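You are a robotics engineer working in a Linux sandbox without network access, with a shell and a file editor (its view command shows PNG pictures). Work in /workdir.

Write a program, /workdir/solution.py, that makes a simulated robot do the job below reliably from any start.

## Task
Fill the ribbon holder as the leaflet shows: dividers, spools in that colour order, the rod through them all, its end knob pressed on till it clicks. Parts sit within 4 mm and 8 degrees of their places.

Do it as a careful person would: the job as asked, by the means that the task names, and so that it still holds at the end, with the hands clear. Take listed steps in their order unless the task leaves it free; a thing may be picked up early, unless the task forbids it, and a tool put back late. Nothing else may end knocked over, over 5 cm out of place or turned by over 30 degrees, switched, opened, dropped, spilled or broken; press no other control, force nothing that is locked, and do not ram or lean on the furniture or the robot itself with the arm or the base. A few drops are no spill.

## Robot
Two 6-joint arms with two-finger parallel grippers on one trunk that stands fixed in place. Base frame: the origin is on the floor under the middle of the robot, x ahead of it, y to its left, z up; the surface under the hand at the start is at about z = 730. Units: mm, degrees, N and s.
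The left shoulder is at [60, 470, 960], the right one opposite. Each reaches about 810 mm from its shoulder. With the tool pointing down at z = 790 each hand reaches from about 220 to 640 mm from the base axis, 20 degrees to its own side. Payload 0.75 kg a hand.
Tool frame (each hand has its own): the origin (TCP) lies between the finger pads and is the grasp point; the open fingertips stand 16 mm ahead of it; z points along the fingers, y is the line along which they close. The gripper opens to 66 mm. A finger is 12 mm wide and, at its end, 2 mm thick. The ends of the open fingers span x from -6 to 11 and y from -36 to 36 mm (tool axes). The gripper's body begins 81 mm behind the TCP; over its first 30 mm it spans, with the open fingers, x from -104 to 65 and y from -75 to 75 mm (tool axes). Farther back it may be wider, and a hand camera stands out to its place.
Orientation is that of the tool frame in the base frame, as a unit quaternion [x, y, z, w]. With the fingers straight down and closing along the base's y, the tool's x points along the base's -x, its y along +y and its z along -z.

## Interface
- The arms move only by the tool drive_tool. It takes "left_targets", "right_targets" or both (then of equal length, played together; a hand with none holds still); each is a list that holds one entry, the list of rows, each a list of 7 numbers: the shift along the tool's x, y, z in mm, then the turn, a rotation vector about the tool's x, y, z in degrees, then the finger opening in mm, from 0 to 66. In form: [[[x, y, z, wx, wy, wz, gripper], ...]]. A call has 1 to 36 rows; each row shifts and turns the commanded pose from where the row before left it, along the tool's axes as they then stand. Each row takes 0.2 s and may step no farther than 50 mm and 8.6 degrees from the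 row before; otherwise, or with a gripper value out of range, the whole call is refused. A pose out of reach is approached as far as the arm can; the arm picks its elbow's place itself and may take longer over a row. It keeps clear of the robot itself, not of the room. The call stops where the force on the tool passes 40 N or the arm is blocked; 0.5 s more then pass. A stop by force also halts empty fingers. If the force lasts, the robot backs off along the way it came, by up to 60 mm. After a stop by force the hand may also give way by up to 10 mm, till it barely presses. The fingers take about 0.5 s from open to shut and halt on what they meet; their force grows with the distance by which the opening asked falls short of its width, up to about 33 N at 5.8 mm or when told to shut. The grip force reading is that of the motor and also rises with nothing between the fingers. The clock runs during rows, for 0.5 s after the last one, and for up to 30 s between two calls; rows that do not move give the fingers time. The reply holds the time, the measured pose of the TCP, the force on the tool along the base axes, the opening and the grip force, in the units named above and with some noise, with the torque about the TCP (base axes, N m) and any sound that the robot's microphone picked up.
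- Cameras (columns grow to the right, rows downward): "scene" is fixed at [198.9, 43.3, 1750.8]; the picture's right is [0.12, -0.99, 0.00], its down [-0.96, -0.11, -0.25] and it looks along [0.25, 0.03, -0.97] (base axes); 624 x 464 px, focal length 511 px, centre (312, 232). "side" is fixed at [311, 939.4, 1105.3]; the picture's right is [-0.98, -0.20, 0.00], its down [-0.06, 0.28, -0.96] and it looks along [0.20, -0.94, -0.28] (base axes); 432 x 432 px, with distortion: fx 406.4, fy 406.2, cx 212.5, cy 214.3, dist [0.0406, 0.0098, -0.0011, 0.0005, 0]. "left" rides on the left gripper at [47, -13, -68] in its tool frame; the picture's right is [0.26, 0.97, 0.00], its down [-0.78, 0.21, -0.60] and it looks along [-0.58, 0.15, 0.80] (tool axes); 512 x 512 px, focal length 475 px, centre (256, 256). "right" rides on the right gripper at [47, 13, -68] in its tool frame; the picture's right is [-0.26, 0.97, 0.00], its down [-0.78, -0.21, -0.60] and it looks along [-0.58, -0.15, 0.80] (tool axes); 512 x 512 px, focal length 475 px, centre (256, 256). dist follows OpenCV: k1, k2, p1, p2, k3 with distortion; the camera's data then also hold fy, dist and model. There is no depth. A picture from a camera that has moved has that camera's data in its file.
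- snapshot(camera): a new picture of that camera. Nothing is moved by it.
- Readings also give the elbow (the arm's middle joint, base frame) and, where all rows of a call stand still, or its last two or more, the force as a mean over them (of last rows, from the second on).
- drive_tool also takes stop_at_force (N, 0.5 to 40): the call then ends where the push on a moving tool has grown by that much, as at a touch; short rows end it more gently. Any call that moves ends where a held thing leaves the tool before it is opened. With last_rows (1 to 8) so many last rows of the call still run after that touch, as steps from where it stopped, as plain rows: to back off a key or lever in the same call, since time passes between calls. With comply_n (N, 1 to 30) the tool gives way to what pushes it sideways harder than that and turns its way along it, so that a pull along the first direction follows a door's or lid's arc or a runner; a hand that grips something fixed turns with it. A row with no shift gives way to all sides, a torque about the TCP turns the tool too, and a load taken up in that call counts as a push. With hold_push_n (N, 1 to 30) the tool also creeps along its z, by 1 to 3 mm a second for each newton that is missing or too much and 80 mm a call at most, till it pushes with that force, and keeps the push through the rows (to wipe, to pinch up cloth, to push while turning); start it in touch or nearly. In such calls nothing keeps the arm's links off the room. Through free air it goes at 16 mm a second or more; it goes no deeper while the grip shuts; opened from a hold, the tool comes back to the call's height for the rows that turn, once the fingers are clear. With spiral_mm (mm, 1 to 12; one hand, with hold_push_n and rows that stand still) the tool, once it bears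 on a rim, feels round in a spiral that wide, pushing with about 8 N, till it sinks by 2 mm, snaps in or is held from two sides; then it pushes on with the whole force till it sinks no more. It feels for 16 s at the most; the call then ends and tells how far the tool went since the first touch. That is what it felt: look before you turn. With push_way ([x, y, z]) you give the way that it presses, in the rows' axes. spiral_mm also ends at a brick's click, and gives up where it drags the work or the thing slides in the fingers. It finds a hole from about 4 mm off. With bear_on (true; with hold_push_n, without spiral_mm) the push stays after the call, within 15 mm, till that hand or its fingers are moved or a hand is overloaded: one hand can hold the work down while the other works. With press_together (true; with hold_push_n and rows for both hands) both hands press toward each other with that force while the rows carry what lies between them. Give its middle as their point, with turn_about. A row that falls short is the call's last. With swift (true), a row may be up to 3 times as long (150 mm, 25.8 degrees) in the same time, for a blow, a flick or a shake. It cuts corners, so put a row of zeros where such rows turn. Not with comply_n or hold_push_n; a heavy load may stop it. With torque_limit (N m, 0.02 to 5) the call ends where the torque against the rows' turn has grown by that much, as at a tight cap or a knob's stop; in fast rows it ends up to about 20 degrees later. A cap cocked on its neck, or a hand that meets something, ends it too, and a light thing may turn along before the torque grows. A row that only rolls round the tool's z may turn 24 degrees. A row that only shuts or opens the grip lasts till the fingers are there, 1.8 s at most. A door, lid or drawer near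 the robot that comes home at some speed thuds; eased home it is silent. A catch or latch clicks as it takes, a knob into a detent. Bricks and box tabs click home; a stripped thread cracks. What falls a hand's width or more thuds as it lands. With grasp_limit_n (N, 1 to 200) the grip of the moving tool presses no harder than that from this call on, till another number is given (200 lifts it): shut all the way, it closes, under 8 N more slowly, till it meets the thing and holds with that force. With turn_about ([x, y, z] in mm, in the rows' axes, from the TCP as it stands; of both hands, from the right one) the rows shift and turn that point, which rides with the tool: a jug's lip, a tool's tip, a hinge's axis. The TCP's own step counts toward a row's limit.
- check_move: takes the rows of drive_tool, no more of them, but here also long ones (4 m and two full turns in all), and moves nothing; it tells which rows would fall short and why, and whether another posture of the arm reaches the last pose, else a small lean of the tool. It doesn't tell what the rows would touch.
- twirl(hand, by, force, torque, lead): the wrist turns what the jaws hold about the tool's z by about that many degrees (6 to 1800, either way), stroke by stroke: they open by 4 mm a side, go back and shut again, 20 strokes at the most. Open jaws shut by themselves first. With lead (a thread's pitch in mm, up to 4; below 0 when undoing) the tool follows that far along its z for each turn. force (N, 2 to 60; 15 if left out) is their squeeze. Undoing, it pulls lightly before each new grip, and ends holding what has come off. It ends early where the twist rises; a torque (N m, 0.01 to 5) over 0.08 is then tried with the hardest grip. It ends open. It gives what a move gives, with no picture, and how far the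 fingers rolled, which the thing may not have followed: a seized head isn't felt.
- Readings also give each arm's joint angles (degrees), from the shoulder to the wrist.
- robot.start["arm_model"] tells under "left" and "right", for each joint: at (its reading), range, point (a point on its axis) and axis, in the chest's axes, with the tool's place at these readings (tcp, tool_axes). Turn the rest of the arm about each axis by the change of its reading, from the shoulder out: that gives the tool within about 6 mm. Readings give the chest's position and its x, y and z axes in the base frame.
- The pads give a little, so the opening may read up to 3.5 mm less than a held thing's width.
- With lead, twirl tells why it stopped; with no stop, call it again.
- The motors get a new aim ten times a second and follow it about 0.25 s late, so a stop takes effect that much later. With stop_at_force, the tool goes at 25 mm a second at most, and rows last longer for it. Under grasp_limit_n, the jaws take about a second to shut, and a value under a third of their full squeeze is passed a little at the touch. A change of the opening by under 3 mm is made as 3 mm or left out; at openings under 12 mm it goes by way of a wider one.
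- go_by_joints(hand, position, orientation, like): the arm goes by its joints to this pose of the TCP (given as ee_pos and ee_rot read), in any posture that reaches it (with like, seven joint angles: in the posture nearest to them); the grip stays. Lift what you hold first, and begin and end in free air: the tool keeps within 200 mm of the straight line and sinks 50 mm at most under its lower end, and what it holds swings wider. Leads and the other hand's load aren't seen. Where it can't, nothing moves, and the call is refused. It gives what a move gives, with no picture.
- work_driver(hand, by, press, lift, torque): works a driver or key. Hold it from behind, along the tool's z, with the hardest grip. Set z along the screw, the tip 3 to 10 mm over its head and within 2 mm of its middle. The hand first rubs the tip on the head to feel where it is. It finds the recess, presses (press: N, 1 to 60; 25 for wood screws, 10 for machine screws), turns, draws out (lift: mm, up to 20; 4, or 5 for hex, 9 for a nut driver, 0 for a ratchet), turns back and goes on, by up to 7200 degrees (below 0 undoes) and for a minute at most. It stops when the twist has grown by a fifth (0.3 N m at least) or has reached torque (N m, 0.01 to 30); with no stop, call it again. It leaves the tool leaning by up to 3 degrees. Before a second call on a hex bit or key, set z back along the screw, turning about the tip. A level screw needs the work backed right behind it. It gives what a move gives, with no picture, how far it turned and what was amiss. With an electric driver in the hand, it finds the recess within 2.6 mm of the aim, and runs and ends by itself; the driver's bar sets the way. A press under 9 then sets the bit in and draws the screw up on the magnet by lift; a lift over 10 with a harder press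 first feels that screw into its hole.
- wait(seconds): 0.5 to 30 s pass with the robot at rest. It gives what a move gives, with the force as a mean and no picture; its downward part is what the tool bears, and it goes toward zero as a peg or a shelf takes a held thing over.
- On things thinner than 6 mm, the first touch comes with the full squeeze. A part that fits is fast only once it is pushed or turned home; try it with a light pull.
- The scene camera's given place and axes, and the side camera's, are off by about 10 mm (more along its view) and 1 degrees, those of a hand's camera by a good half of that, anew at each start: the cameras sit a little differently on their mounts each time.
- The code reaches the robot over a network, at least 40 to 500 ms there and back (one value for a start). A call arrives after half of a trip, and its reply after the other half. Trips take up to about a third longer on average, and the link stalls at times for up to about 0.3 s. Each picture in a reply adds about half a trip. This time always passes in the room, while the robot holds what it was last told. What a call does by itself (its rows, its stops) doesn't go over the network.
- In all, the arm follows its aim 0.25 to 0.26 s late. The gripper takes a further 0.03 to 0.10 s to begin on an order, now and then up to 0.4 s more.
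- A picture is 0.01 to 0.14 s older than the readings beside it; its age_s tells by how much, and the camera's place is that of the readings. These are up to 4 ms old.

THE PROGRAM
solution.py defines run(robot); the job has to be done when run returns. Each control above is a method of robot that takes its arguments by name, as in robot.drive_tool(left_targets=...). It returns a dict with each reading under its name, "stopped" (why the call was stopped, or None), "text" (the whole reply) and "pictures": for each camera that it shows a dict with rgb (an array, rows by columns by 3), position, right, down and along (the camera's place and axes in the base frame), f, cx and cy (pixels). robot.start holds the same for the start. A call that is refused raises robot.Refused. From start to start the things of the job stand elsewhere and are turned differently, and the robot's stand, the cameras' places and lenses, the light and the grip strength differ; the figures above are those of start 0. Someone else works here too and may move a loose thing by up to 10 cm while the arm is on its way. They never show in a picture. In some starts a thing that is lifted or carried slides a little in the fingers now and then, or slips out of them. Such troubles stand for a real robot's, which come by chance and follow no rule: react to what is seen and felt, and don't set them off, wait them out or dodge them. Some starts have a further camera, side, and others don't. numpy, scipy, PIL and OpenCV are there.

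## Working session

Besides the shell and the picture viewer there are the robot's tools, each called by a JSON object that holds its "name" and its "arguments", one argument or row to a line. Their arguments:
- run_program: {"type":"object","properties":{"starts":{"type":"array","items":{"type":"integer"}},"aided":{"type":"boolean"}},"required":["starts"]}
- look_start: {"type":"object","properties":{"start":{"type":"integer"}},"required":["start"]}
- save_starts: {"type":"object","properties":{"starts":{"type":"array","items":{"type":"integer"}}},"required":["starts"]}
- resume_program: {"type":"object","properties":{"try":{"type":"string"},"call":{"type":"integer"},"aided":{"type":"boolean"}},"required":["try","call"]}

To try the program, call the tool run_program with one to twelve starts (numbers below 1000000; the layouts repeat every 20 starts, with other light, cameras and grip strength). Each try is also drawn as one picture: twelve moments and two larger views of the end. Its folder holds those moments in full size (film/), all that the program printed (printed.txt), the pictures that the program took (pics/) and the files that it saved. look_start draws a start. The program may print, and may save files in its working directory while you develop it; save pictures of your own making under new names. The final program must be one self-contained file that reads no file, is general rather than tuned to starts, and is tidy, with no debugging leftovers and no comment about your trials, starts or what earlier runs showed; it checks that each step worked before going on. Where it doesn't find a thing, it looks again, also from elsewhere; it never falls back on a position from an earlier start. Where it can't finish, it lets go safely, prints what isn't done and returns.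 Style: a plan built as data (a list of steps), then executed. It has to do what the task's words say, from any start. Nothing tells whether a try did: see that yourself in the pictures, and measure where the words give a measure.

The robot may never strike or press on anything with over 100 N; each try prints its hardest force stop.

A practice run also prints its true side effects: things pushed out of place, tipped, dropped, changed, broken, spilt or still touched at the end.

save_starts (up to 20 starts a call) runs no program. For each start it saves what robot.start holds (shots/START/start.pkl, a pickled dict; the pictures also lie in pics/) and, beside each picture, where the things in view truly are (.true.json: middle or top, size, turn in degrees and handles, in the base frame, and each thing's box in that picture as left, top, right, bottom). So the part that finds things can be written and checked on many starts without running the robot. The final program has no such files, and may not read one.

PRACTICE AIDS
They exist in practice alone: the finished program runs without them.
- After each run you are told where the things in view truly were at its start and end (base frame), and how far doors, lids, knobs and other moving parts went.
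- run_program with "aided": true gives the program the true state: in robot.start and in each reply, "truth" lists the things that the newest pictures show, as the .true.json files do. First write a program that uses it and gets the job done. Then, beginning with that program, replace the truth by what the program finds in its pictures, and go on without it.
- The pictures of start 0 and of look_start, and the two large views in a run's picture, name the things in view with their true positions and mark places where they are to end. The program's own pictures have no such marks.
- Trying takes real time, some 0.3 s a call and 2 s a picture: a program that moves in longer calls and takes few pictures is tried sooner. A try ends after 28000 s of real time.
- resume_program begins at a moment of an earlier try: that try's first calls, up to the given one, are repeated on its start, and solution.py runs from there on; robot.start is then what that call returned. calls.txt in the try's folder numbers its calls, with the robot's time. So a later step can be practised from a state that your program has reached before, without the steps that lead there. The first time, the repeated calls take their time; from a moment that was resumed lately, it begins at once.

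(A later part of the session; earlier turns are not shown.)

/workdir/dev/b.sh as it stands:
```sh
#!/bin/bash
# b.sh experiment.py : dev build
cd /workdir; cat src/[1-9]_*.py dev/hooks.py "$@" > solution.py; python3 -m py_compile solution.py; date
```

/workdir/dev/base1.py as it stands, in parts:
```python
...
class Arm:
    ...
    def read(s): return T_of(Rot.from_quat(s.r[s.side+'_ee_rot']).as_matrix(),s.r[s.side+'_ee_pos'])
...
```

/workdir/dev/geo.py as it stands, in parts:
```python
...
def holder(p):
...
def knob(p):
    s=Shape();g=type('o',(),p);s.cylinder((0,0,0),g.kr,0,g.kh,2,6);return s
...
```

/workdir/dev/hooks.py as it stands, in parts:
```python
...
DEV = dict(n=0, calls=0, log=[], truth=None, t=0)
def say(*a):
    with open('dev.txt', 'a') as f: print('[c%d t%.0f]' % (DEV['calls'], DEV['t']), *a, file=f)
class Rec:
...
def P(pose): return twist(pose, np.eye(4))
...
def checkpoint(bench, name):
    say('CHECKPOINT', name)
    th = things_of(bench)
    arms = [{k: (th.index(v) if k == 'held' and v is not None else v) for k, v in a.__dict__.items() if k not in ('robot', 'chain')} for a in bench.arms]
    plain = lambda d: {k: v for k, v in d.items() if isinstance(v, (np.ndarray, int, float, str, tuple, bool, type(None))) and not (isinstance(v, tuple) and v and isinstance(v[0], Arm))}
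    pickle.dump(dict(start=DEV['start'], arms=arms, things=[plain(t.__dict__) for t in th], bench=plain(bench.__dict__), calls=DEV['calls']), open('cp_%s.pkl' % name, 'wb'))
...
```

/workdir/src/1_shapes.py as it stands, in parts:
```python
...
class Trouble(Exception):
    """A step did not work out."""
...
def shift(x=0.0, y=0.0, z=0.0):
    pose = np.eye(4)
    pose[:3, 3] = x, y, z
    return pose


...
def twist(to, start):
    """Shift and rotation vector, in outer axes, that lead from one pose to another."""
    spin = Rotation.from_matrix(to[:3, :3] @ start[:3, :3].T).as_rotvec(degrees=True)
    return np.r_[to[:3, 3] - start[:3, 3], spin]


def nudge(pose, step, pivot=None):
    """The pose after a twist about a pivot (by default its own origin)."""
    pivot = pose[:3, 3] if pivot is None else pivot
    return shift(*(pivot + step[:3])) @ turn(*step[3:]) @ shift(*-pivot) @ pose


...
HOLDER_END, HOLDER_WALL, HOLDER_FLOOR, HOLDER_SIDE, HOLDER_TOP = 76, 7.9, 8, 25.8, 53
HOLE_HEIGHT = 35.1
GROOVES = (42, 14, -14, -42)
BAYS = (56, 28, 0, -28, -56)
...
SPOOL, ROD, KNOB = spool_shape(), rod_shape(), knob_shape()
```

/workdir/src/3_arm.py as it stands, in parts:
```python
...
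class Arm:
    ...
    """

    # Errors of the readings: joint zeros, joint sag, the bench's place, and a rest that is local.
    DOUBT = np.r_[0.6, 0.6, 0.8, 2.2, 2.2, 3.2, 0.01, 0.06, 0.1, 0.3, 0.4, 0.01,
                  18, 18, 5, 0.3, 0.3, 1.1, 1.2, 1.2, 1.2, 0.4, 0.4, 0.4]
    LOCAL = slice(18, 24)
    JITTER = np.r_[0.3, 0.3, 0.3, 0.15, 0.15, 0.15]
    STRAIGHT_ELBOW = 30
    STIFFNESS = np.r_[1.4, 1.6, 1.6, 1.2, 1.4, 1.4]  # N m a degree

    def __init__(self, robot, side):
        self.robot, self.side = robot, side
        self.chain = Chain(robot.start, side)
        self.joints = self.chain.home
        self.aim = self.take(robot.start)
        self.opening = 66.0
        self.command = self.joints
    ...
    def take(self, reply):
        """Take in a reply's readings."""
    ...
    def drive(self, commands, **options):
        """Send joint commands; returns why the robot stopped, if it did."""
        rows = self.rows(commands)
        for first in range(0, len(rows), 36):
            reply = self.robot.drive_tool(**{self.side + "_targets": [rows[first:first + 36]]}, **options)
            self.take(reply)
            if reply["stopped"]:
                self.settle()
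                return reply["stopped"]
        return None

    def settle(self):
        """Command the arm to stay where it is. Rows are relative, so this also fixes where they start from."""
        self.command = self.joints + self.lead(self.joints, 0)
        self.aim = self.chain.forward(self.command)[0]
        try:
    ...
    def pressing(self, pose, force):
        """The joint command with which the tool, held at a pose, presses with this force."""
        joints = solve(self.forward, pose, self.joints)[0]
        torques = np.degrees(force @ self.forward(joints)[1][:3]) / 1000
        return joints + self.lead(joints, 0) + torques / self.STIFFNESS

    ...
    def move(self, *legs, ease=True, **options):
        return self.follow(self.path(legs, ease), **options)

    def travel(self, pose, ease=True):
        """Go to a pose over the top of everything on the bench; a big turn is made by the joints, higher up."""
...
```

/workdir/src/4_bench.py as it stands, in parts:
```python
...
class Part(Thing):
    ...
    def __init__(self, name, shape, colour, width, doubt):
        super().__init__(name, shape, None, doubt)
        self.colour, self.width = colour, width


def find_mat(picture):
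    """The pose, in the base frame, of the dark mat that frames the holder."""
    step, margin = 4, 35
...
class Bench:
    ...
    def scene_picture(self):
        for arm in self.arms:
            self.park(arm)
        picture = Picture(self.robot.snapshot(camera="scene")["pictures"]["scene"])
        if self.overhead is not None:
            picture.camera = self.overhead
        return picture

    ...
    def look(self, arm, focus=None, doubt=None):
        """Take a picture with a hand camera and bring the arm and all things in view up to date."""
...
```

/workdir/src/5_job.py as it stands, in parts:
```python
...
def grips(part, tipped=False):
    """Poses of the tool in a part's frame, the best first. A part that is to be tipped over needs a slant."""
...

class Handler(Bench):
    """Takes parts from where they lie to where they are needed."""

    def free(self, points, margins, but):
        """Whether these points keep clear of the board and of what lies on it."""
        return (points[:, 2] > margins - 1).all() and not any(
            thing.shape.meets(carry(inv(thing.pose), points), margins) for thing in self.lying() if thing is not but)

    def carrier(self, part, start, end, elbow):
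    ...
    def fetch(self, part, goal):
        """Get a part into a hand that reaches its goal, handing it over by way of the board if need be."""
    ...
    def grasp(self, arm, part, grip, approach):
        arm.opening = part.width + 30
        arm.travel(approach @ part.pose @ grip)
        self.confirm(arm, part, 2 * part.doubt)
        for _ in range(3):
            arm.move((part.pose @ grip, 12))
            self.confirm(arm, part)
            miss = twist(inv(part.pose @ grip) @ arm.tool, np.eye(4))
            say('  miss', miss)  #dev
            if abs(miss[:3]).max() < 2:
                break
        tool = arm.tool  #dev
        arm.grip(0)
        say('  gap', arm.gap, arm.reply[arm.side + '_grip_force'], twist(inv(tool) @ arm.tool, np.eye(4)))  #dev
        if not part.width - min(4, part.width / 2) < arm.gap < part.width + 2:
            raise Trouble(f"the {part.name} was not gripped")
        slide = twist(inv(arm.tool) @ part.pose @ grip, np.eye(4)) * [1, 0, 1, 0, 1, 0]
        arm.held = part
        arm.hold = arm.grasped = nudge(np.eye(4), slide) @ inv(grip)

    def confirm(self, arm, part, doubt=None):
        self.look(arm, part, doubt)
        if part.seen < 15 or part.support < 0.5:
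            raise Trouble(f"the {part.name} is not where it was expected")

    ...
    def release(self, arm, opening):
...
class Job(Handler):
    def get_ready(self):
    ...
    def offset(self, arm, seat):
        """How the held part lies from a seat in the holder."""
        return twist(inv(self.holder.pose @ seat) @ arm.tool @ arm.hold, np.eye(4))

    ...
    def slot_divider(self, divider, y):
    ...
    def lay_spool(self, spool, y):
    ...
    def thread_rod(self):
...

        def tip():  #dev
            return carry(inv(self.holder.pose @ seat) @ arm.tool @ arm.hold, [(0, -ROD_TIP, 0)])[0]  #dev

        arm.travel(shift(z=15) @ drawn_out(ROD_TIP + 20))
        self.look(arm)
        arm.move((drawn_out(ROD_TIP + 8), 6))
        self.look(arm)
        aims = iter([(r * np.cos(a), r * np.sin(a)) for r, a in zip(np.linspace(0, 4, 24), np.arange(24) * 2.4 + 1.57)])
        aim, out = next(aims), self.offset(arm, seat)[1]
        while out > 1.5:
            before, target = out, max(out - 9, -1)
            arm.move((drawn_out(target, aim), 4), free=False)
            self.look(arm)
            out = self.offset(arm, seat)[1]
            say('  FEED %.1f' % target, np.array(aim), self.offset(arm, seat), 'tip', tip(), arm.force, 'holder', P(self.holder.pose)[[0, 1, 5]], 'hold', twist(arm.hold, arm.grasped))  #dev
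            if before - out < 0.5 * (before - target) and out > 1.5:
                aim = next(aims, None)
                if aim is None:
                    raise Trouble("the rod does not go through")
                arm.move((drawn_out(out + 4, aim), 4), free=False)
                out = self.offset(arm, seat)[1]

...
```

View /workdir/tmp/a.png

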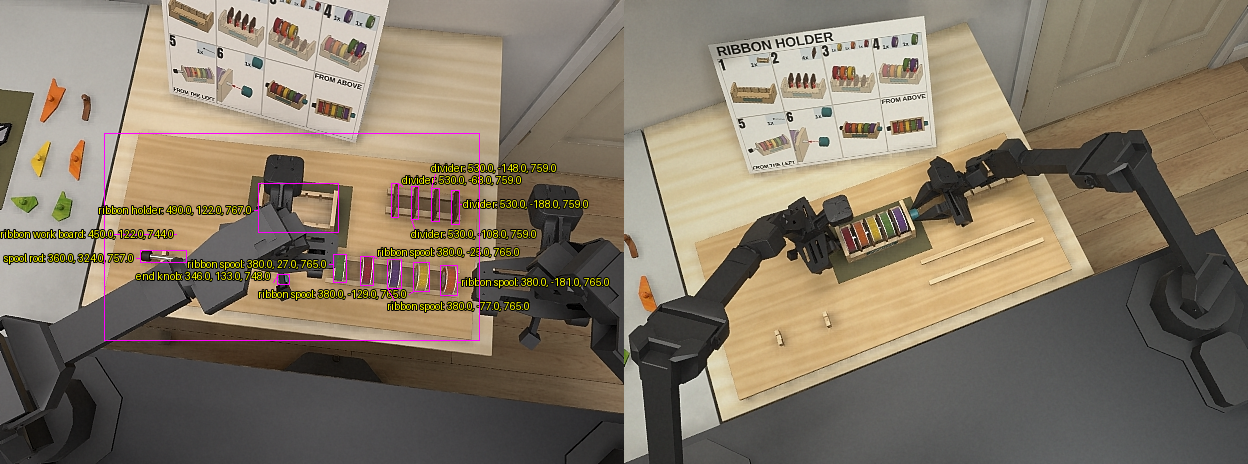

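```bash
cd /workdir; python3 - <<'E'
s=open('src/3_arm.py').read()
s=s.replace("STIFFNESS = np.r_[1.4, 1.6, 1.6, 1.2, 1.4, 1.4]","STIFFNESS = np.r_[1.4, 2.0, 4.0, 1.15, 1.6, 1.4]")
s=s.replace('''            self.take(reply)
            if reply["stopped"]:
                self.settle()
                return reply["stopped"]
        return None
''','''            self.take(reply)
            if reply["stopped"]:
                self.settle()
                break
        if self.held and not self.held.fills(self.gap):
            lost, self.held = self.held, None
            lost.pose = None
            raise Trouble(f"the {lost.name} slipped out of the fingers")
        return reply["stopped"]
''')
open('src/3_arm.py','w').write(s)
s=open('src/4_bench.py').read()
s=s.replace('''        self.colour, self.width = colour, width
''','''        self.colour, self.width = colour, width

    def fills(self, gap):
        return self.width - min(4, self.width * 0.6) < gap < self.width + 2
''')
open('src/4_bench.py','w').write(s)
s=open('src/5_job.py').read()
s=s.replace("if not part.width - min(4, part.width / 2) < arm.gap < part.width + 2:","if not part.fills(arm.gap):")
old=s[s.index("        aims = iter([(r * np.cos"):s.index("        while out > 1.5:")]
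s=s.replace(old,"        aims = spiral(4, 24)\n        aim, out = next(aims), self.offset(arm, seat)[1]\n")
s=s.replace('''class Handler(Bench):''','''def spiral(radius, count):
    """Aims that spread evenly from the middle of a disc outwards."""
    return ((r * np.cos(a), r * np.sin(a)) for r, a in zip(np.linspace(0, radius, count), np.arange(count) * 2.4 + 1.57))


class Handler(Bench):''')
s=s.replace('''                out = self.offset(arm, seat)[1]

    def knob_seat''','''                out = self.offset(arm, seat)[1]
        self.release(arm, rod.width + 14)
        rod.rides_on, rod.pose = self.holder.name, self.holder.pose @ seat
        self.confirm(arm, rod, (0.5, 3, 0.5, 0.3, 0, 0.3))
        say('SEATED rod', P(inv(self.holder.pose @ seat) @ rod.pose))  #dev

    def knob_seat''')
s+='''
    def fit_knob(self):
        left, right, seat = self.left, self.right, self.knob_seat()
        head = shift(0, HOLDER_END, HOLE_HEIGHT)

        def drawn_out(out, aim=(0, 0)):
            return self.holder.pose @ shift(aim[0], -out, aim[1]) @ seat @ inv(right.hold)

        def span():
            return (left.tool - right.tool)[:3, 3] @ self.holder.pose[:3, 1]

        self.fetch(self.knob, self.holder.pose @ seat)
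        right.travel(shift(z=25) @ drawn_out(50))
        self.look(right)
        right.move((drawn_out(30), 8))
        self.grasp(left, self.rod, grips(self.rod)[0], shift(0, 20, 25))
        checkpoint(self, 'both')  #dev
        for aim in spiral(3, 12):
            left.move((self.holder.pose @ head @ shift(y=-1) @ inv(left.hold), 3), free=False)
            for out in (23, 18):
                self.look(right)
                right.move((drawn_out(out, aim), 3), free=False)
            self.look(right)
            out = self.offset(right, seat)[2] - span()
            say('  before', self.offset(right, seat), 'rod', self.offset(left, head))  #dev
            right.move((drawn_out(2, aim), 2), free=False)
            left.take(right.reply)
            say('  KNOB', np.array(aim), 'out %.1f' % (out + span()), self.offset(right, seat), 'rod', self.offset(left, head), right.force)  #dev
            if out + span() < 9:
                break
        else:
            raise Trouble("the knob does not go onto the rod")
        checkpoint(self, 'touch')  #dev
        clicked = self.press()
        for arm in self.arms:
            self.release(arm, arm.held.width + 14)
        self.knob.rides_on = self.rod.rides_on = self.holder.name
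        self.look(right, self.knob, (1, 1, 2, 1, 1, 0))
        say('SEATED knob', clicked, P(inv(self.holder.pose @ seat) @ self.knob.pose), self.knob.support, 'holder', P(self.holder.pose))  #dev
        if not clicked:
            raise Trouble("the knob did not click")

    def press(self):
        """Press the hands toward each other along the rod, ever harder, and tell whether it clicked."""
        axis = self.holder.pose[:3, 1]
        anchors = aims = [arm.tool for arm in self.arms]
        for force in range(9, 37, 3):
            clicked = any(sound in self.push(aims, force * axis) for sound in ("snap", "click"))
            drifts = [twist(arm.tool, anchor) for arm, anchor in zip(self.arms, anchors)]
            say('  PRESS', force, clicked, *drifts, 'closed %.1f' % ((drifts[1] - drifts[0])[:3] @ axis), self.left.force, self.right.force)  #dev
            if clicked:
                break
            aims = [nudge(aim, -0.8 * (drift - np.r_[axis * (drift[:3] @ axis), 0, 0, 0]))
                    for aim, drift in zip(aims, drifts)]
        self.push([shift(*axis * (drift[:3] @ axis)) @ anchor for anchor, drift in zip(anchors, drifts)], axis)
        say('  eased', *[twist(arm.tool, anchor) for arm, anchor in zip(self.arms, anchors)])  #dev
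        return clicked

    def push(self, poses, force):
        """Let the right hand press with this force and the left against it; returns what was heard."""
        rows = {}
        for arm, pose, way in zip(self.arms, poses, (-1, 1)):
            commands = np.linspace(arm.command, arm.pressing(pose, way * force), 5)[1:]
            rows[arm.side + "_targets"] = [arm.rows(commands)]
        reply = self.robot.drive_tool(**rows)
        for arm in self.arms:
            arm.take(reply)
            if reply["stopped"]:
                arm.settle()
        return str(reply.get("heard", ""))
'''
open('src/5_job.py','w').write(s)
E
cat > dev/j5.py <<'E'

def run(robot):
    robot = Rec(robot)
    job = Job(robot)
    job.get_ready()
    for divider, y in zip(job.dividers, GROOVES): job.slot_divider(divider, y)
    checkpoint(job, 'dividers')
    for spool, y in zip(job.spools.values(), BAYS): job.lay_spool(spool, y)
    checkpoint(job, 'spools'); DEV['keep'] = 1
    job.thread_rod()
    checkpoint(job, 'rod')
    job.fit_knob()
    job.scene_picture()
E
cat dev/j1.py; dev/b.sh dev/j5.py
```

```text
def run(robot):
    robot = Rec(robot); DEV['keep'] = 1
    job = Job(robot); job.get_ready()
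    for d, y in zip(job.dividers, GROOVES):
        job.slot_divider(d, y)
    checkpoint(job, 'div')
    for s, y in zip(job.spools.values(), BAYS):
        job.lay_spool(s, y)
    checkpoint(job, 'spools')
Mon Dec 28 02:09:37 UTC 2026
```

{"name": "run_program", "arguments": {
  "starts": [0,1,5,6,10,12,14,16],
  "aided": true
}}

```text
start 0: the program crashed; ended at 371 s after 234 calls; force stops 0; side effects: none; picture: runs/020_start0/film.png
truly, at the start (base frame, mm): ribbon spool middle [380.0, -25.0, 765.0], turned 0.0 degrees; ribbon spool middle [380.0, -181.0, 765.0], turned 0.0 degrees; ribbon spool middle [380.0, -129.0, 765.0], turned 0.0 degrees; ribbon spool middle [380.0, 27.0, 765.0], turned 0.0 degrees; ribbon spool middle [380.0, -77.0, 765.0], turned 0.0 degrees; divider middle [530.0, -68.0, 759.0], turned -90.0 degrees; divider middle [530.0, -108.0, 759.0], turned -90.0 degrees; divider middle [530.0, -148.0, 759.0], turned -90.0 degrees; divider middle [530.0, -188.0, 759.0], turned -90.0 degrees; spool rod middle [360.0, 324.0, 757.0], turned -179.0 degrees; end knob middle [346.0, 133.0, 748.0], turned 7.0 degrees; ribbon work board middle [450.0, 122.0, 744.0], turned -90.0 degrees; ribbon holder middle [490.0, 122.0, 767.0], turned -90.0 degrees
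truly, at the end (base frame, mm): ribbon spool middle [489.0, 179.0, 775.0], turned 179.0 degrees; ribbon spool middle [312.0, -19.0, 748.0], turned 94.0 degrees; ribbon spool middle [380.0, -129.0, 766.0], turned 0.0 degrees; ribbon spool middle [380.0, 27.0, 766.0], turned 0.0 degrees; ribbon spool middle [380.0, -77.0, 766.0], turned 0.0 degrees; divider middle [488.0, 165.0, 769.0], turned -90.0 degrees; divider middle [489.0, 137.0, 769.0], turned -90.0 degrees; divider middle [488.0, 109.0, 769.0], turned -90.0 degrees; divider middle [489.0, 81.0, 769.0], turned -90.0 degrees; spool rod middle [360.0, 324.0, 757.0], turned -179.0 degrees; end knob middle [346.0, 133.0, 748.0], turned 7.0 degrees; ribbon work board middle [450.0, 122.0, 744.0], turned -90.0 degrees; ribbon holder middle [488.0, 123.0, 767.0], turned -90.0 degrees
Traceback (most recent call last):
  File "solution.py", line 1406, in run
    for spool, y in zip(job.spools.values(), BAYS): job.lay_spool(spool, y)
                                                    ~~~~~~~~~~~~~^^^^^^^^^^
  File "solution.py", line 1186, in lay_spool
    arm = self.fetch(spool, self.holder.pose @ seat)
  File "solution.py", line 1060, in fetch
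    self.pick(arm, part, grip)
    ~~~~~~~~~^^^^^^^^^^^^^^^^^
  File "solution.py", line 1070, in pick
    arm.move((shift(z=20) @ arm.tool, 7), (shift(z=60) @ arm.tool, FAST), ease=False)
    ~~~~~~~~^^^^^^^^^^^^^^^^^^^^^^^^^^^^^^^^^^^^^^^^^^^^^^^^^^^^^^^^^^^^^^^^^^^^^^^^^
  File "solution.py", line 771, in move
    return self.follow(self.path(legs, ease), **options)
           ~~~~~~~~~~~^^^^^^^^^^^^^^^^^^^^^^^^^^^^^^^^^^
  File "solution.py", line 765, in follow
    stopped = self.drive(commands, **options)
  File "solution.py", line 1395, in drive
    r = _drive(self, commands, **o)
  File "solution.py", line 716, in drive
    raise Trouble(f"the {lost.name} slipped out of the fingers")
<run_path>.Trouble: the orange spool slipped out of the fingers

start 1: the program crashed; ended at 298 s after 170 calls; force stops 0; side effects: ribbon spool red is still touched; picture: runs/020_start1/film.png
truly, at the start (base frame, mm): ribbon spool middle [330.0, 25.0, 765.0], turned 0.0 degrees; ribbon spool middle [330.0, -131.0, 765.0], turned 0.0 degrees; ribbon spool middle [330.0, -79.0, 765.0], turned 0.0 degrees; ribbon spool middle [330.0, 77.0, 765.0], turned 0.0 degrees; ribbon spool middle [330.0, -27.0, 765.0], turned 0.0 degrees; divider middle [480.0, -18.0, 759.0], turned -90.0 degrees; divider middle [480.0, -58.0, 759.0], turned -90.0 degrees; divider middle [480.0, -98.0, 759.0], turned -90.0 degrees; divider middle [480.0, -138.0, 759.0], turned -90.0 degrees; spool rod middle [310.0, 374.0, 757.0], turned -179.0 degrees; end knob middle [325.0, 231.0, 748.0], turned 84.0 degrees; ribbon holder middle [440.0, 172.0, 767.0], turned -90.0 degrees; ribbon work board middle [400.0, 172.0, 744.0], turned -90.0 degrees; ribbon holder leaflet middle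 [722.0, 95.0, 863.0], turned -88.0 degrees
truly, at the end (base frame, mm): ribbon spool middle [451.0, 223.0, 815.0], turned -173.0 degrees; ribbon spool middle [330.0, -131.0, 766.0], turned 0.0 degrees; ribbon spool middle [330.0, -79.0, 766.0], turned 0.0 degrees; ribbon spool middle [330.0, 77.0, 766.0], turned 0.0 degrees; ribbon spool middle [330.0, -27.0, 766.0], turned 0.0 degrees; divider middle [443.0, 212.0, 768.0], turned -90.0 degrees; divider middle [443.0, 185.0, 769.0], turned -90.0 degrees; divider middle [443.0, 157.0, 769.0], turned -90.0 degrees; divider middle [443.0, 129.0, 769.0], turned -89.0 degrees; spool rod middle [310.0, 374.0, 757.0], turned -179.0 degrees; end knob middle [325.0, 231.0, 748.0], turned 84.0 degrees; ribbon holder middle [442.0, 171.0, 767.0], turned -90.0 degrees; ribbon work board middle [400.0, 172.0, 744.0], turned -90.0 degrees; ribbon holder leaflet middle [722.0, 95.0, 863.0], turned -88.0 degrees; leaf pane middle [502.0, 646.0, 739.0], turned 144.0 degrees
Traceback (most recent call last):
  File "solution.py", line 1406, in run
    for spool, y in zip(job.spools.values(), BAYS): job.lay_spool(spool, y)
                                                    ~~~~~~~~~~~~~^^^^^^^^^^
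  File "solution.py", line 1193, in lay_spool
    raise Trouble(f"the {spool.name} did not enter its bay")
<run_path>.Trouble: the red spool did not enter its bay

start 5: the program crashed; ended at 416 s after 240 calls; force stops 0; side effects: none; picture: runs/020_start5/film.png
truly, at the start (base frame, mm): ribbon spool middle [330.0, -25.0, 765.0], turned 0.0 degrees; ribbon spool middle [330.0, -181.0, 765.0], turned 0.0 degrees; ribbon spool middle [330.0, -129.0, 765.0], turned 0.0 degrees; ribbon spool middle [330.0, 27.0, 765.0], turned 0.0 degrees; ribbon spool middle [330.0, -77.0, 765.0], turned 0.0 degrees; divider middle [480.0, -68.0, 759.0], turned -90.0 degrees; divider middle [480.0, -108.0, 759.0], turned -90.0 degrees; divider middle [480.0, -148.0, 759.0], turned -90.0 degrees; divider middle [480.0, -188.0, 759.0], turned -90.0 degrees; spool rod middle [310.0, 324.0, 757.0], turned -179.0 degrees; end knob middle [384.0, 14.0, 749.0], turned 180.0 degrees; ribbon holder middle [440.0, 122.0, 767.0], turned -90.0 degrees; ribbon work board middle [400.0, 122.0, 744.0], turned -90.0 degrees; ribbon holder leaflet middle [705.0, 8.0, 863.0], turned -93.0 degrees
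truly, at the end (base frame, mm): ribbon spool middle [440.0, 181.0, 775.0], turned 0.0 degrees; ribbon spool middle [437.0, 154.0, 775.0], turned -1.0 degrees; ribbon spool middle [330.0, -129.0, 766.0], turned 0.0 degrees; ribbon spool middle [330.0, 27.0, 766.0], turned 0.0 degrees; ribbon spool middle [330.0, -77.0, 766.0], turned 0.0 degrees; divider middle [437.0, 166.0, 769.0], turned -89.0 degrees; divider middle [438.0, 138.0, 769.0], turned -89.0 degrees; divider middle [439.0, 110.0, 769.0], turned -89.0 degrees; divider middle [438.0, 82.0, 769.0], turned -89.0 degrees; spool rod middle [310.0, 324.0, 757.0], turned -179.0 degrees; end knob middle [384.0, 14.0, 749.0], turned 180.0 degrees; ribbon holder middle [438.0, 124.0, 767.0], turned -89.0 degrees; ribbon work board middle [400.0, 122.0, 744.0], turned -90.0 degrees; ribbon holder leaflet middle [705.0, 8.0, 863.0], turned -93.0 degrees
Traceback (most recent call last):
  File "solution.py", line 1406, in run
    for spool, y in zip(job.spools.values(), BAYS): job.lay_spool(spool, y)
                                                    ~~~~~~~~~~~~~^^^^^^^^^^
  File "solution.py", line 1199, in lay_spool
    self.check_seated(arm, spool, seat)
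    ~~~~~~~~~~~~~~~~~^^^^^^^^^^^^^^^^^^
  File "solution.py", line 1157, in check_seated
    raise Trouble(f"the {part.name} does not sit in its place")
<run_path>.Trouble: the orange spool does not sit in its place

start 6: the program crashed; ended at 258 s after 155 calls; force stops 0; side effects: none; picture: runs/020_start6/film.png
truly, at the start (base frame, mm): ribbon spool middle [380.0, -75.0, 765.0], turned 0.0 degrees; ribbon spool middle [380.0, -231.0, 765.0], turned 0.0 degrees; ribbon spool middle [380.0, -179.0, 765.0], turned 0.0 degrees; ribbon spool middle [380.0, -23.0, 765.0], turned 0.0 degrees; ribbon spool middle [380.0, -127.0, 765.0], turned 0.0 degrees; divider middle [530.0, -118.0, 759.0], turned -90.0 degrees; divider middle [530.0, -158.0, 759.0], turned -90.0 degrees; divider middle [530.0, -198.0, 759.0], turned -90.0 degrees; divider middle [530.0, -238.0, 759.0], turned -90.0 degrees; spool rod middle [360.0, 274.0, 757.0], turned -179.0 degrees; end knob middle [350.0, 47.0, 748.0], turned 52.0 degrees; ribbon work board middle [450.0, 72.0, 744.0], turned -90.0 degrees; ribbon holder middle [490.0, 72.0, 767.0], turned -90.0 degrees
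truly, at the end (base frame, mm): ribbon spool middle [380.0, -75.0, 765.0], turned 0.0 degrees; ribbon spool middle [380.0, -231.0, 766.0], turned 0.0 degrees; ribbon spool middle [380.0, -179.0, 766.0], turned 0.0 degrees; ribbon spool middle [380.0, -23.0, 765.0], turned 0.0 degrees; ribbon spool middle [380.0, -127.0, 765.0], turned 0.0 degrees; divider middle [491.0, 115.0, 769.0], turned -91.0 degrees; divider middle [492.0, 87.0, 769.0], turned -90.0 degrees; divider middle [490.0, 59.0, 769.0], turned -90.0 degrees; divider middle [491.0, 32.0, 769.0], turned -91.0 degrees; spool rod middle [360.0, 274.0, 757.0], turned -179.0 degrees; end knob middle [350.0, 47.0, 748.0], turned 52.0 degrees; ribbon work board middle [450.0, 72.0, 744.0], turned -90.0 degrees; ribbon holder middle [491.0, 73.0, 767.0], turned -90.0 degrees; leaf pane middle [446.0, 558.0, 739.0], turned 0.0 degrees; leaf pane middle [444.0, 642.0, 739.0], turned -94.0 degrees; ribbon holder leaflet middle [787.0, 49.0, 863.0], turned -91.0 degrees
truly, parts that move: card mailer right inner wall turns from 90 (shut) to 0 (open) degrees: 0 at the start, 0 to 0 on the way, 0 at the end
Traceback (most recent call last):
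  File "solution.py", line 1406, in run
    for spool, y in zip(job.spools.values(), BAYS): job.lay_spool(spool, y)
                                                    ~~~~~~~~~~~~~^^^^^^^^^^
  File "solution.py", line 1186, in lay_spool
    arm = self.fetch(spool, self.holder.pose @ seat)
  File "solution.py", line 1060, in fetch
    self.pick(arm, part, grip)
    ~~~~~~~~~^^^^^^^^^^^^^^^^^
  File "solution.py", line 1067, in pick
    self.park(self.right if arm is self.left else self.left)
    ~~~~~~~~~^^^^^^^^^^^^^^^^^^^^^^^^^^^^^^^^^^^^^^^^^^^^^^^
  File "solution.py", line 882, in park
    arm.travel(rest, ease=False)
    ~~~~~~~~~~^^^^^^^^^^^^^^^^^^
  File "solution.py", line 787, in travel
    self.move(*[(station, FAST) for station in stations], (pose, FAST), ease=ease)
    ~~~~~~~~~^^^^^^^^^^^^^^^^^^^^^^^^^^^^^^^^^^^^^^^^^^^^^^^^^^^^^^^^^^^^^^^^^^^^^
  File "solution.py", line 771, in move
    return self.follow(self.path(legs, ease), **options)
                       ~~~~~~~~~^^^^^^^^^^^^
  File "solution.py", line 756, in path
    raise Trouble(f"the {self.side} hand does not reach that far")
<run_path>.Trouble: the right hand does not reach that far

start 10: the program crashed; ended at 502 s after 326 calls; force stops 0; side effects: ribbon rod is still touched; picture: runs/020_start10/film.png
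truly, at the start (base frame, mm): ribbon spool middle [330.0, -175.0, 765.0], turned 0.0 degrees; ribbon spool middle [330.0, -331.0, 765.0], turned 0.0 degrees; ribbon spool middle [330.0, -279.0, 765.0], turned 0.0 degrees; ribbon spool middle [330.0, -123.0, 765.0], turned 0.0 degrees; ribbon spool middle [330.0, -227.0, 765.0], turned 0.0 degrees; divider middle [480.0, -218.0, 759.0], turned -90.0 degrees; divider middle [480.0, -258.0, 759.0], turned -90.0 degrees; divider middle [480.0, -298.0, 759.0], turned -90.0 degrees; divider middle [480.0, -338.0, 759.0], turned -90.0 degrees; spool rod middle [310.0, 174.0, 757.0], turned -179.0 degrees; end knob middle [348.0, -66.0, 748.0], turned 163.0 degrees; ribbon holder middle [440.0, -28.0, 767.0], turned -90.0 degrees; ribbon work board middle [400.0, -28.0, 744.0], turned -90.0 degrees; ribbon holder leaflet middle [717.0, 8.0, 863.0], turned -86.0 degrees
truly, at the end (base frame, mm): ribbon spool middle [459.0, -2.0, 775.0], turned 175.0 degrees; ribbon spool middle [459.0, -32.0, 775.0], turned -4.0 degrees; ribbon spool middle [454.0, -61.0, 775.0], turned -4.0 degrees; ribbon spool middle [451.0, -89.0, 775.0], turned -4.0 degrees; ribbon spool middle [450.0, -117.0, 775.0], turned -4.0 degrees; divider middle [457.0, -19.0, 769.0], turned -94.0 degrees; divider middle [455.0, -46.0, 769.0], turned -94.0 degrees; divider middle [452.0, -74.0, 769.0], turned -94.0 degrees; divider middle [450.0, -102.0, 769.0], turned -94.0 degrees; spool rod middle [455.0, -58.0, 775.0], turned 173.0 degrees; end knob middle [348.0, -66.0, 748.0], turned 163.0 degrees; ribbon holder middle [454.0, -61.0, 767.0], turned -94.0 degrees; ribbon work board middle [400.0, -28.0, 744.0], turned -90.0 degrees; ribbon holder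 leaflet middle [717.0, 8.0, 863.0], turned -86.0 degrees; picture work board middle [570.0, -28.0, 408.0], turned -90.0 degrees; leaf pane middle [502.0, 446.0, 739.0], turned 144.0 degrees
Traceback (most recent call last):
  File "solution.py", line 1408, in run
    job.thread_rod()
    ~~~~~~~~~~~~~~^^
  File "solution.py", line 1231, in thread_rod
    raise Trouble("the rod does not go through")
<run_path>.Trouble: the rod does not go through

start 12: the program crashed; ended at 461 s after 280 calls; force stops 0; side effects: none; picture: runs/020_start12/film.png
truly, at the start (base frame, mm): ribbon spool middle [380.0, 25.0, 765.0], turned 0.0 degrees; ribbon spool middle [380.0, -131.0, 765.0], turned 0.0 degrees; ribbon spool middle [380.0, -79.0, 765.0], turned 0.0 degrees; ribbon spool middle [380.0, 77.0, 765.0], turned 0.0 degrees; ribbon spool middle [380.0, -27.0, 765.0], turned 0.0 degrees; divider middle [530.0, -18.0, 759.0], turned -90.0 degrees; divider middle [530.0, -58.0, 759.0], turned -90.0 degrees; divider middle [530.0, -98.0, 759.0], turned -90.0 degrees; divider middle [530.0, -138.0, 759.0], turned -90.0 degrees; spool rod middle [360.0, 374.0, 757.0], turned -179.0 degrees; end knob middle [402.0, 276.0, 748.0], turned -127.0 degrees; ribbon work board middle [450.0, 172.0, 744.0], turned -90.0 degrees; ribbon holder middle [490.0, 172.0, 767.0], turned -90.0 degrees
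truly, at the end (base frame, mm): ribbon spool middle [490.0, 227.0, 775.0], turned -1.0 degrees; ribbon spool middle [489.0, 200.0, 775.0], turned -1.0 degrees; ribbon spool middle [490.0, 171.0, 775.0], turned 0.0 degrees; ribbon spool middle [380.0, 77.0, 766.0], turned 0.0 degrees; ribbon spool middle [380.0, -27.0, 766.0], turned 0.0 degrees; divider middle [490.0, 214.0, 769.0], turned -90.0 degrees; divider middle [491.0, 186.0, 769.0], turned -89.0 degrees; divider middle [491.0, 158.0, 769.0], turned -89.0 degrees; divider middle [491.0, 130.0, 769.0], turned -89.0 degrees; spool rod middle [360.0, 374.0, 757.0], turned -179.0 degrees; end knob middle [402.0, 276.0, 748.0], turned -127.0 degrees; ribbon holder middle [490.0, 172.0, 767.0], turned -89.0 degrees; ribbon work board middle [450.0, 172.0, 744.0], turned -90.0 degrees; ribbon holder leaflet middle [779.0, 151.0, 863.0], turned -96.0 degrees
Traceback (most recent call last):
  File "solution.py", line 1406, in run
    for spool, y in zip(job.spools.values(), BAYS): job.lay_spool(spool, y)
                                                    ~~~~~~~~~~~~~^^^^^^^^^^
  File "solution.py", line 1199, in lay_spool
    self.check_seated(arm, spool, seat)
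    ~~~~~~~~~~~~~~~~~^^^^^^^^^^^^^^^^^^
  File "solution.py", line 1157, in check_seated
    raise Trouble(f"the {part.name} does not sit in its place")
<run_path>.Trouble: the yellow spool does not sit in its place

start 14: the program crashed; ended at 174 s after 97 calls; force stops 0; side effects: none; picture: runs/020_start14/film.png
truly, at the start (base frame, mm): ribbon spool middle [330.0, -125.0, 765.0], turned 0.0 degrees; ribbon spool middle [330.0, -281.0, 765.0], turned 0.0 degrees; ribbon spool middle [330.0, -229.0, 765.0], turned 0.0 degrees; ribbon spool middle [330.0, -73.0, 765.0], turned 0.0 degrees; ribbon spool middle [330.0, -177.0, 765.0], turned 0.0 degrees; divider middle [480.0, -168.0, 759.0], turned -90.0 degrees; divider middle [480.0, -208.0, 759.0], turned -90.0 degrees; divider middle [480.0, -248.0, 759.0], turned -90.0 degrees; divider middle [480.0, -288.0, 759.0], turned -90.0 degrees; spool rod middle [310.0, 224.0, 757.0], turned -179.0 degrees; end knob middle [320.0, 21.0, 748.0], turned 38.0 degrees; ribbon holder middle [440.0, 22.0, 767.0], turned -90.0 degrees; ribbon work board middle [400.0, 22.0, 744.0], turned -90.0 degrees; ribbon holder leaflet middle [741.0, 42.0, 863.0], turned -97.0 degrees
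truly, at the end (base frame, mm): ribbon spool middle [330.0, -125.0, 766.0], turned 0.0 degrees; ribbon spool middle [330.0, -281.0, 766.0], turned 0.0 degrees; ribbon spool middle [330.0, -229.0, 766.0], turned 0.0 degrees; ribbon spool middle [330.0, -73.0, 766.0], turned 0.0 degrees; ribbon spool middle [330.0, -177.0, 766.0], turned 0.0 degrees; divider middle [440.0, 62.0, 769.0], turned -91.0 degrees; divider middle [439.0, 35.0, 769.0], turned -90.0 degrees; divider middle [439.0, 7.0, 769.0], turned -90.0 degrees; divider middle [480.0, -288.0, 759.0], turned -90.0 degrees; spool rod middle [310.0, 224.0, 757.0], turned -179.0 degrees; end knob middle [320.0, 21.0, 748.0], turned 38.0 degrees; ribbon holder middle [439.0, 21.0, 767.0], turned -91.0 degrees; ribbon work board middle [400.0, 22.0, 744.0], turned -90.0 degrees; leaf pane middle [396.0, 508.0, 739.0], turned 0.0 degrees; ribbon holder leaflet middle [741.0, 42.0, 863.0], turned -97.0 degrees; leaf pane middle [502.0, 496.0, 739.0], turned 144.0 degrees
Traceback (most recent call last):
  File "solution.py", line 1404, in run
    for divider, y in zip(job.dividers, GROOVES): job.slot_divider(divider, y)
                                                  ~~~~~~~~~~~~~~~~^^^^^^^^^^^^
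  File "solution.py", line 1161, in slot_divider
    arm = self.fetch(divider, self.holder.pose @ seat)
  File "solution.py", line 1060, in fetch
    self.pick(arm, part, grip)
    ~~~~~~~~~^^^^^^^^^^^^^^^^^
  File "solution.py", line 1068, in pick
    self.grasp(arm, part, grip, shift(z=40))
    ~~~~~~~~~~^^^^^^^^^^^^^^^^^^^^^^^^^^^^^^
  File "solution.py", line 1074, in grasp
    arm.travel(approach @ part.pose @ grip)
    ~~~~~~~~~~^^^^^^^^^^^^^^^^^^^^^^^^^^^^^
  File "solution.py", line 787, in travel
    self.move(*[(station, FAST) for station in stations], (pose, FAST), ease=ease)
    ~~~~~~~~~^^^^^^^^^^^^^^^^^^^^^^^^^^^^^^^^^^^^^^^^^^^^^^^^^^^^^^^^^^^^^^^^^^^^^
  File "solution.py", line 771, in move
    return self.follow(self.path(legs, ease), **options)
                       ~~~~~~~~~^^^^^^^^^^^^
  File "solution.py", line 756, in path
    raise Trouble(f"the {self.side} hand does not reach that far")
<run_path>.Trouble: the right hand does not reach that far

start 16: the program crashed; ended at 395 s after 238 calls; force stops 0; side effects: none; picture: runs/020_start16/film.png
truly, at the start (base frame, mm): ribbon spool middle [430.0, -25.0, 765.0], turned 0.0 degrees; ribbon spool middle [430.0, -181.0, 765.0], turned 0.0 degrees; ribbon spool middle [430.0, -129.0, 765.0], turned 0.0 degrees; ribbon spool middle [430.0, 27.0, 765.0], turned 0.0 degrees; ribbon spool middle [430.0, -77.0, 765.0], turned 0.0 degrees; divider middle [580.0, -68.0, 759.0], turned -90.0 degrees; divider middle [580.0, -108.0, 759.0], turned -90.0 degrees; divider middle [580.0, -148.0, 759.0], turned -90.0 degrees; divider middle [580.0, -188.0, 759.0], turned -90.0 degrees; spool rod middle [410.0, 324.0, 757.0], turned -179.0 degrees; end knob middle [454.0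, 92.0, 748.0], turned -78.0 degrees; ribbon work board middle [500.0, 122.0, 744.0], turned -90.0 degrees; ribbon holder middle [540.0, 122.0, 767.0], turned -90.0 degrees
truly, at the end (base frame, mm): ribbon spool middle [543.0, 180.0, 775.0], turned 1.0 degrees; ribbon spool middle [540.0, 151.0, 775.0], turned 180.0 degrees; ribbon spool middle [430.0, -129.0, 766.0], turned 0.0 degrees; ribbon spool middle [430.0, 27.0, 766.0], turned 0.0 degrees; ribbon spool middle [430.0, -77.0, 766.0], turned 0.0 degrees; divider middle [543.0, 165.0, 769.0], turned -90.0 degrees; divider middle [543.0, 136.0, 769.0], turned -90.0 degrees; divider middle [543.0, 109.0, 769.0], turned -90.0 degrees; divider middle [542.0, 81.0, 769.0], turned -90.0 degrees; spool rod middle [410.0, 324.0, 757.0], turned -179.0 degrees; end knob middle [454.0, 92.0, 748.0], turned -78.0 degrees; ribbon holder middle [543.0, 123.0, 767.0], turned -90.0 degrees; ribbon work board middle [500.0, 122.0, 744.0], turned -90.0 degrees; ribbon holder leaflet middle [829.0, 160.0, 863.0], turned -89.0 degrees
Traceback (most recent call last):
  File "solution.py", line 1406, in run
    for spool, y in zip(job.spools.values(), BAYS): job.lay_spool(spool, y)
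                                                    ~~~~~~~~~~~~~^^^^^^^^^^
  File "solution.py", line 1199, in lay_spool
    self.check_seated(arm, spool, seat)
    ~~~~~~~~~~~~~~~~~^^^^^^^^^^^^^^^^^^
  File "solution.py", line 1157, in check_seated
    raise Trouble(f"the {part.name} does not sit in its place")
<run_path>.Trouble: the orange spool does not sit in its place
```

```bash
cd /workdir/runs; for s in 0 1; do echo == $s; tail -16 020_start$s/dev.txt | cut -c1-260; done; tail -5 020_start0/calls.txt;  for s in 5 12 16; do echo == $s; tail -5 020_start$s/dev.txt | cut -c1-260; done; grep -h SEATED 020*/dev.txt | grep spool | cut -c1-130
```

```text
== 0
[c209 t334]   look r n796 sup0.81 dtool [ 0.1 -0.9 -0.7  0.1 -0.   0.3] board:348/0.85 orange:250/0.75 yellow:198/0.82 
[c211 t336]   look r n937 sup0.85 dtool [-0.2  0.5 -0.3 -0.1 -0.   0.1] board:387/0.85 orange:356/0.83 yellow:194/0.90 
[c211 t336]   miss [ 0.8 -1.5  1.2  0.4  0.3 -0. ]
[c213 t338]   gap 17.4 33.3 [ 0.1  0.2 -0.7  0.   0.2 -0.1]
[c216 t344]   look r n264 sup0.89 dtool [-0.1  1.1 -0.3 -0.2 -0.  -0.2] board:194/0.91 green:43/0.90 purple:27/0.74 HELD 243/0.63 [ 0.1  0.2  0.2 -0.9  0.1  1.1]
[c217 t346]   lower 2.0 [-0.8 -1.   2.5  0.1  0.1 -0.2] [-4.2 -7.7  1. ]
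[c218 t347]   lower -2.0 [-0.2  0.3 -0.5  0.1  0.   0.1] [ -4.9 -10.2   3. ]
[c219 t348]   lower -5.0 [ 0.1  0.9 -0.6  0.2  0.   0.1] [-4.4 -9.7  6.2]
[c224 t352]   look r n1094 sup0.87 dtool [-0.1 -0.5 -0.   0.3 -0.   0.2] board:512/0.91 holder:128/0.79 d4:43/0.90 orange:254/0.81 green:129/0.92 purple:25/0.72 
[c224 t352]   stands [-0.3  0.9  0.   0.   0.   0.9]
[c224 t352] route orange spool left lean 10 None
[c228 t363]   look l n1063 sup0.83 dtool [-0.1 -0.8 -0.9 -0.1 -0.3 -0.2] board:300/0.93 holder:171/0.78 d2:35/0.85 d3:49/0.82 d4:50/0.86 orange:225/0.79 green:218/0.77 
[c230 t366]   look l n1098 sup0.82 dtool [-0.3 -0.1  0.   0.   0.  -0.1] board:202/0.93 holder:169/0.74 d2:26/0.93 d3:52/0.87 d4:52/0.91 orange:350/0.79 green:247/0.77 
[c230 t366]   miss [-0.   1.3 -0.8 -0.2 -0.   0. ]
[c232 t368]   gap 17.4 32.7 [ 0.7  0.3  0.5 -0.1  0.1  0.1]
[c233 t370]   TEXT stopped in row 6 (left hand): the held thing left the tool; the commanded pose is now the measured one ['stopped in row 6 (left hand): the held thing left the tool; the commanded pose is now the measured one']
== 1
[c149 t264]   PECK (0, 0) [ 0.1 -0.1 -3.4  0.1 -0.2 -0.2] [0.4 0.2 2.6]
[c150 t265]   lower -1.0 [-0.5 -0.2 -0.4  0.1 -0.1 -0.1] [-4.2  2.6  2.8]
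[c151 t267]   lower 2.0 [ 0.1  0.3  3.5  0.1  0.  -0.1] [-1.5 -0.1  5.5]
[c152 t268]   lower -1.0 [ 1.1 -0.4  3.2 -0.1 -0.2  0.2] [-1.6  0.4  6.1]
[c158 t276]   look l n740 sup0.87 dtool [-0.6  1.6  1.2  0.1 -0.1  0.1] board:116/1.00 holder:381/0.88 d2:36/0.89 d3:87/0.81 d4:115/0.77 
[c158 t276] SEATED divider 4 [-0.3  0.2  1.1 -0.1  0.5  0.5] holder [ 1.7 -0.4  0.8  0.   0.   0.3]
[c158 t276] CHECKPOINT dividers
[c158 t276] route red spool left lean 10 None
[c160 t280]   look l n1008 sup0.94 dtool [-0.  -0.7 -0.8  0.1 -0.4 -0.1] board:309/0.97 holder:61/0.88 red:225/0.86 green:269/0.98 purple:144/0.96 
[c162 t283]   look l n1038 sup0.95 dtool [ 0.2  0.8  0.6 -0.1  0.  -0.2] board:325/0.94 holder:71/0.76 red:363/0.99 green:178/0.97 purple:99/0.92 
[c162 t283]   miss [ 0.4  1.7  0.9 -0.2 -0.   0.6]
[c164 t286]   gap 17.5 32.1 [-0.2  0.5  0.2 -0.2 -0.1 -0. ]
[c167 t292]   look l n282 sup0.88 dtool [ 0.3  0.2 -0.3  0.1  0.4  0.4] board:75/1.00 holder:87/0.92 d1:59/0.79 d2:45/0.72 d3:16/0.83 HELD 242/0.67 [-0.4  0.   0.7  0.5 -0.8 -1.4]
[c167 t292]   over [ 0.8  0.2 53.2 -0.6 -0.4  1.3] hold [-0.4  0.   0.7  0.5 -0.8 -1.4]
[c169 t295]   look l n285 sup0.89 dtool [-0.4  0.2  0.5  0.   0.   0. ] board:71/1.00 holder:103/0.86 d1:21/0.95 d2:72/0.81 d3:18/0.88 HELD 239/0.65 [-0.   0.   0.1  0.1 -0.1 -0.1]
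[c169 t295]   over [ 0.8 -1.6 39.8 -0.4 -0.3  0.1] hold [-0.5  0.   0.8  0.6 -0.8 -1.5]
230 366.0 s snapshot
231 367.1 s drive_tool
232 368.1 s drive_tool
233 370.5 s drive_tool
234 371.2 s go_by_joints
== 5
[c232 t404]   look l n442 sup0.89 dtool [-0.3 -0.   0.3  0.   0.1 -0.1] board:23/1.00 holder:47/0.77 d1:15/0.93 d2:82/0.97 d3:68/0.78 red:207/0.91 HELD 154/0.99 [-0. -0. -0. -0.  0.  0.]
[c233 t406]   lower 2.6 [-0.2  0.8  2.4  0.1  0.3  0. ] [-3.5  2.1  1.7]
[c234 t407]   lower 0.0 [-0.8  1.   1.   0.1  0.3  0. ] [ 0.  -0.5  4.5]
[c240 t415]   look l n1321 sup0.89 dtool [-1.   0.8  0.5 -0.  -0.1 -0.1] board:192/0.96 holder:309/0.90 d1:66/0.79 d2:73/0.83 d3:103/0.87 d4:70/0.93 red:256/0.84 orange:252/0.93 
[c240 t415] SEATED orange spool [-4.1  1.3  1.1 -0.3  0.  -0.9] holder [-1.9  1.8  0.8  0.   0.   0.8]
== 12
[c272 t450]   look l n917 sup0.90 dtool [-0.4  0.5  0.2 -0.1 -0.1  0. ] board:31/1.00 holder:205/0.92 d1:50/0.81 d2:55/0.90 d3:110/0.85 d4:124/0.75 red:143/0.94 orange:199/0.96 HELD 250/0.70 [-0.  -0.4  0.   0.6 -0.   0.8]
[c273 t452]   lower 3.2 [ 0.   0.2  3.4 -0.2  0.1 -0. ] [-4.8  4.2  1.1]
[c274 t453]   lower 0.0 [ 0.4  0.   0.3 -0.2  0.   0.1] [ 1.1 -1.1  6.9]
[c280 t461]   look l n1345 sup0.85 dtool [-0.7  0.7  0.5  0.  -0.2 -0. ] board:101/0.82 holder:365/0.91 d1:34/0.85 d2:103/0.82 d3:64/0.80 d4:74/0.84 red:118/0.92 orange:234/0.68 yellow:252/0.93 
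[c280 t461] SEATED yellow spool [-3.9 -0.7  0.7  0.3  0.  -1. ] holder [ 0.5 -0.1  0.8  0.   0.   0.6]
== 16
[c229 t383]   over [-1.  -0.8 37.   0.   0.1  0.2] hold [-0.8 -0.1  0.9  0.4 -1.2 -0.3]
[c231 t386]   look l n679 sup0.89 dtool [-0.5  0.1  0.5  0.  -0.  -0. ] board:32/1.00 holder:217/0.94 d1:44/0.81 d2:60/0.94 d3:124/0.67 d4:26/0.96 red:176/0.97 HELD 237/0.75 [-0.   0.1  0.1 -0.2 -0.  -0. ]
[c232 t387]   lower 2.0 [-1.2  0.7  0.5  0.1  0.1  0.1] [ 2.8 -2.2  4.3]
[c238 t395]   look l n1151 sup0.88 dtool [-0.4  1.   1.  -0.2  0.1 -0.1] board:140/1.00 holder:288/0.92 d1:103/0.70 d2:69/0.89 d3:64/0.90 red:225/0.72 orange:252/1.00 
[c238 t395] SEATED orange spool [-4.3 -0.3  1.2 -0.7 -0.  -0.5] holder [ 2.8  0.3  0.8  0.   0.  -0.3]
[c205 t324] SEATED red spool [-0.6  0.2  1.9  0.2 -0.  -0.6] holder [-1.4  1.2  0.8  0.   0.  -0.1]
[c114 t197] SEATED red spool [ 1.3  1.   1.1  0.  -0.   0.3] holder [ 1.   0.6  0.8  0.   0.  -0.6]
[c135 t234] SEATED orange spool [ 2.   0.1  0.9 -0.1  0.  -0.5] holder [ 0.9  0.7  0.8  0.   0.  -0.6]
[c157 t271] SEATED yellow spool [-0.4 -0.2  1.4 -0.1 -0.   0.2] holder [ 0.8  0.9  0.8  0.   0.  -0.6]
[c178 t304] SEATED green spool [-0.  -0.4  1.6 -0.1 -0.   0.1] holder [ 0.9  0.9  0.8  0.   0.  -0.7]
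[c199 t338] SEATED purple spool [ 0.1 -0.4  1.1 -0.2 -0.  -0.1] holder [ 1.   0.9  0.8  0.   0.  -0.7]
[c197 t327] SEATED red spool [-0.3 -0.4  1.2  0.1  0.  -0.8] holder [ 1.5 -0.3  0.8  0.   0.   0.7]
[c239 t394] SEATED orange spool [-1.9  0.4  1.   0.1  0.  -0.5] holder [ 0.4 -0.4  0.8  0.   0.   0.7]
[c280 t461] SEATED yellow spool [-3.9 -0.7  0.7  0.3  0.  -1. ] holder [ 0.5 -0.1  0.8  0.   0.   0.6]
[c198 t329] SEATED red spool [-0.6  0.9  1.4 -0.1  0.   0.8] holder [ 3.7  0.2  0.8  0.   0.  -0.1]
[c238 t395] SEATED orange spool [-4.3 -0.3  1.2 -0.7 -0.  -0.5] holder [ 2.8  0.3  0.8  0.   0.  -0.3]
[c198 t343] SEATED red spool [1.7 1.3 1.2 0.4 0.  0.6] holder [-1.8  2.   0.8  0.   0.   0.9]
[c240 t415] SEATED orange spool [-4.1  1.3  1.1 -0.3  0.  -0.9] holder [-1.9  1.8  0.8  0.   0.   0.8]
```

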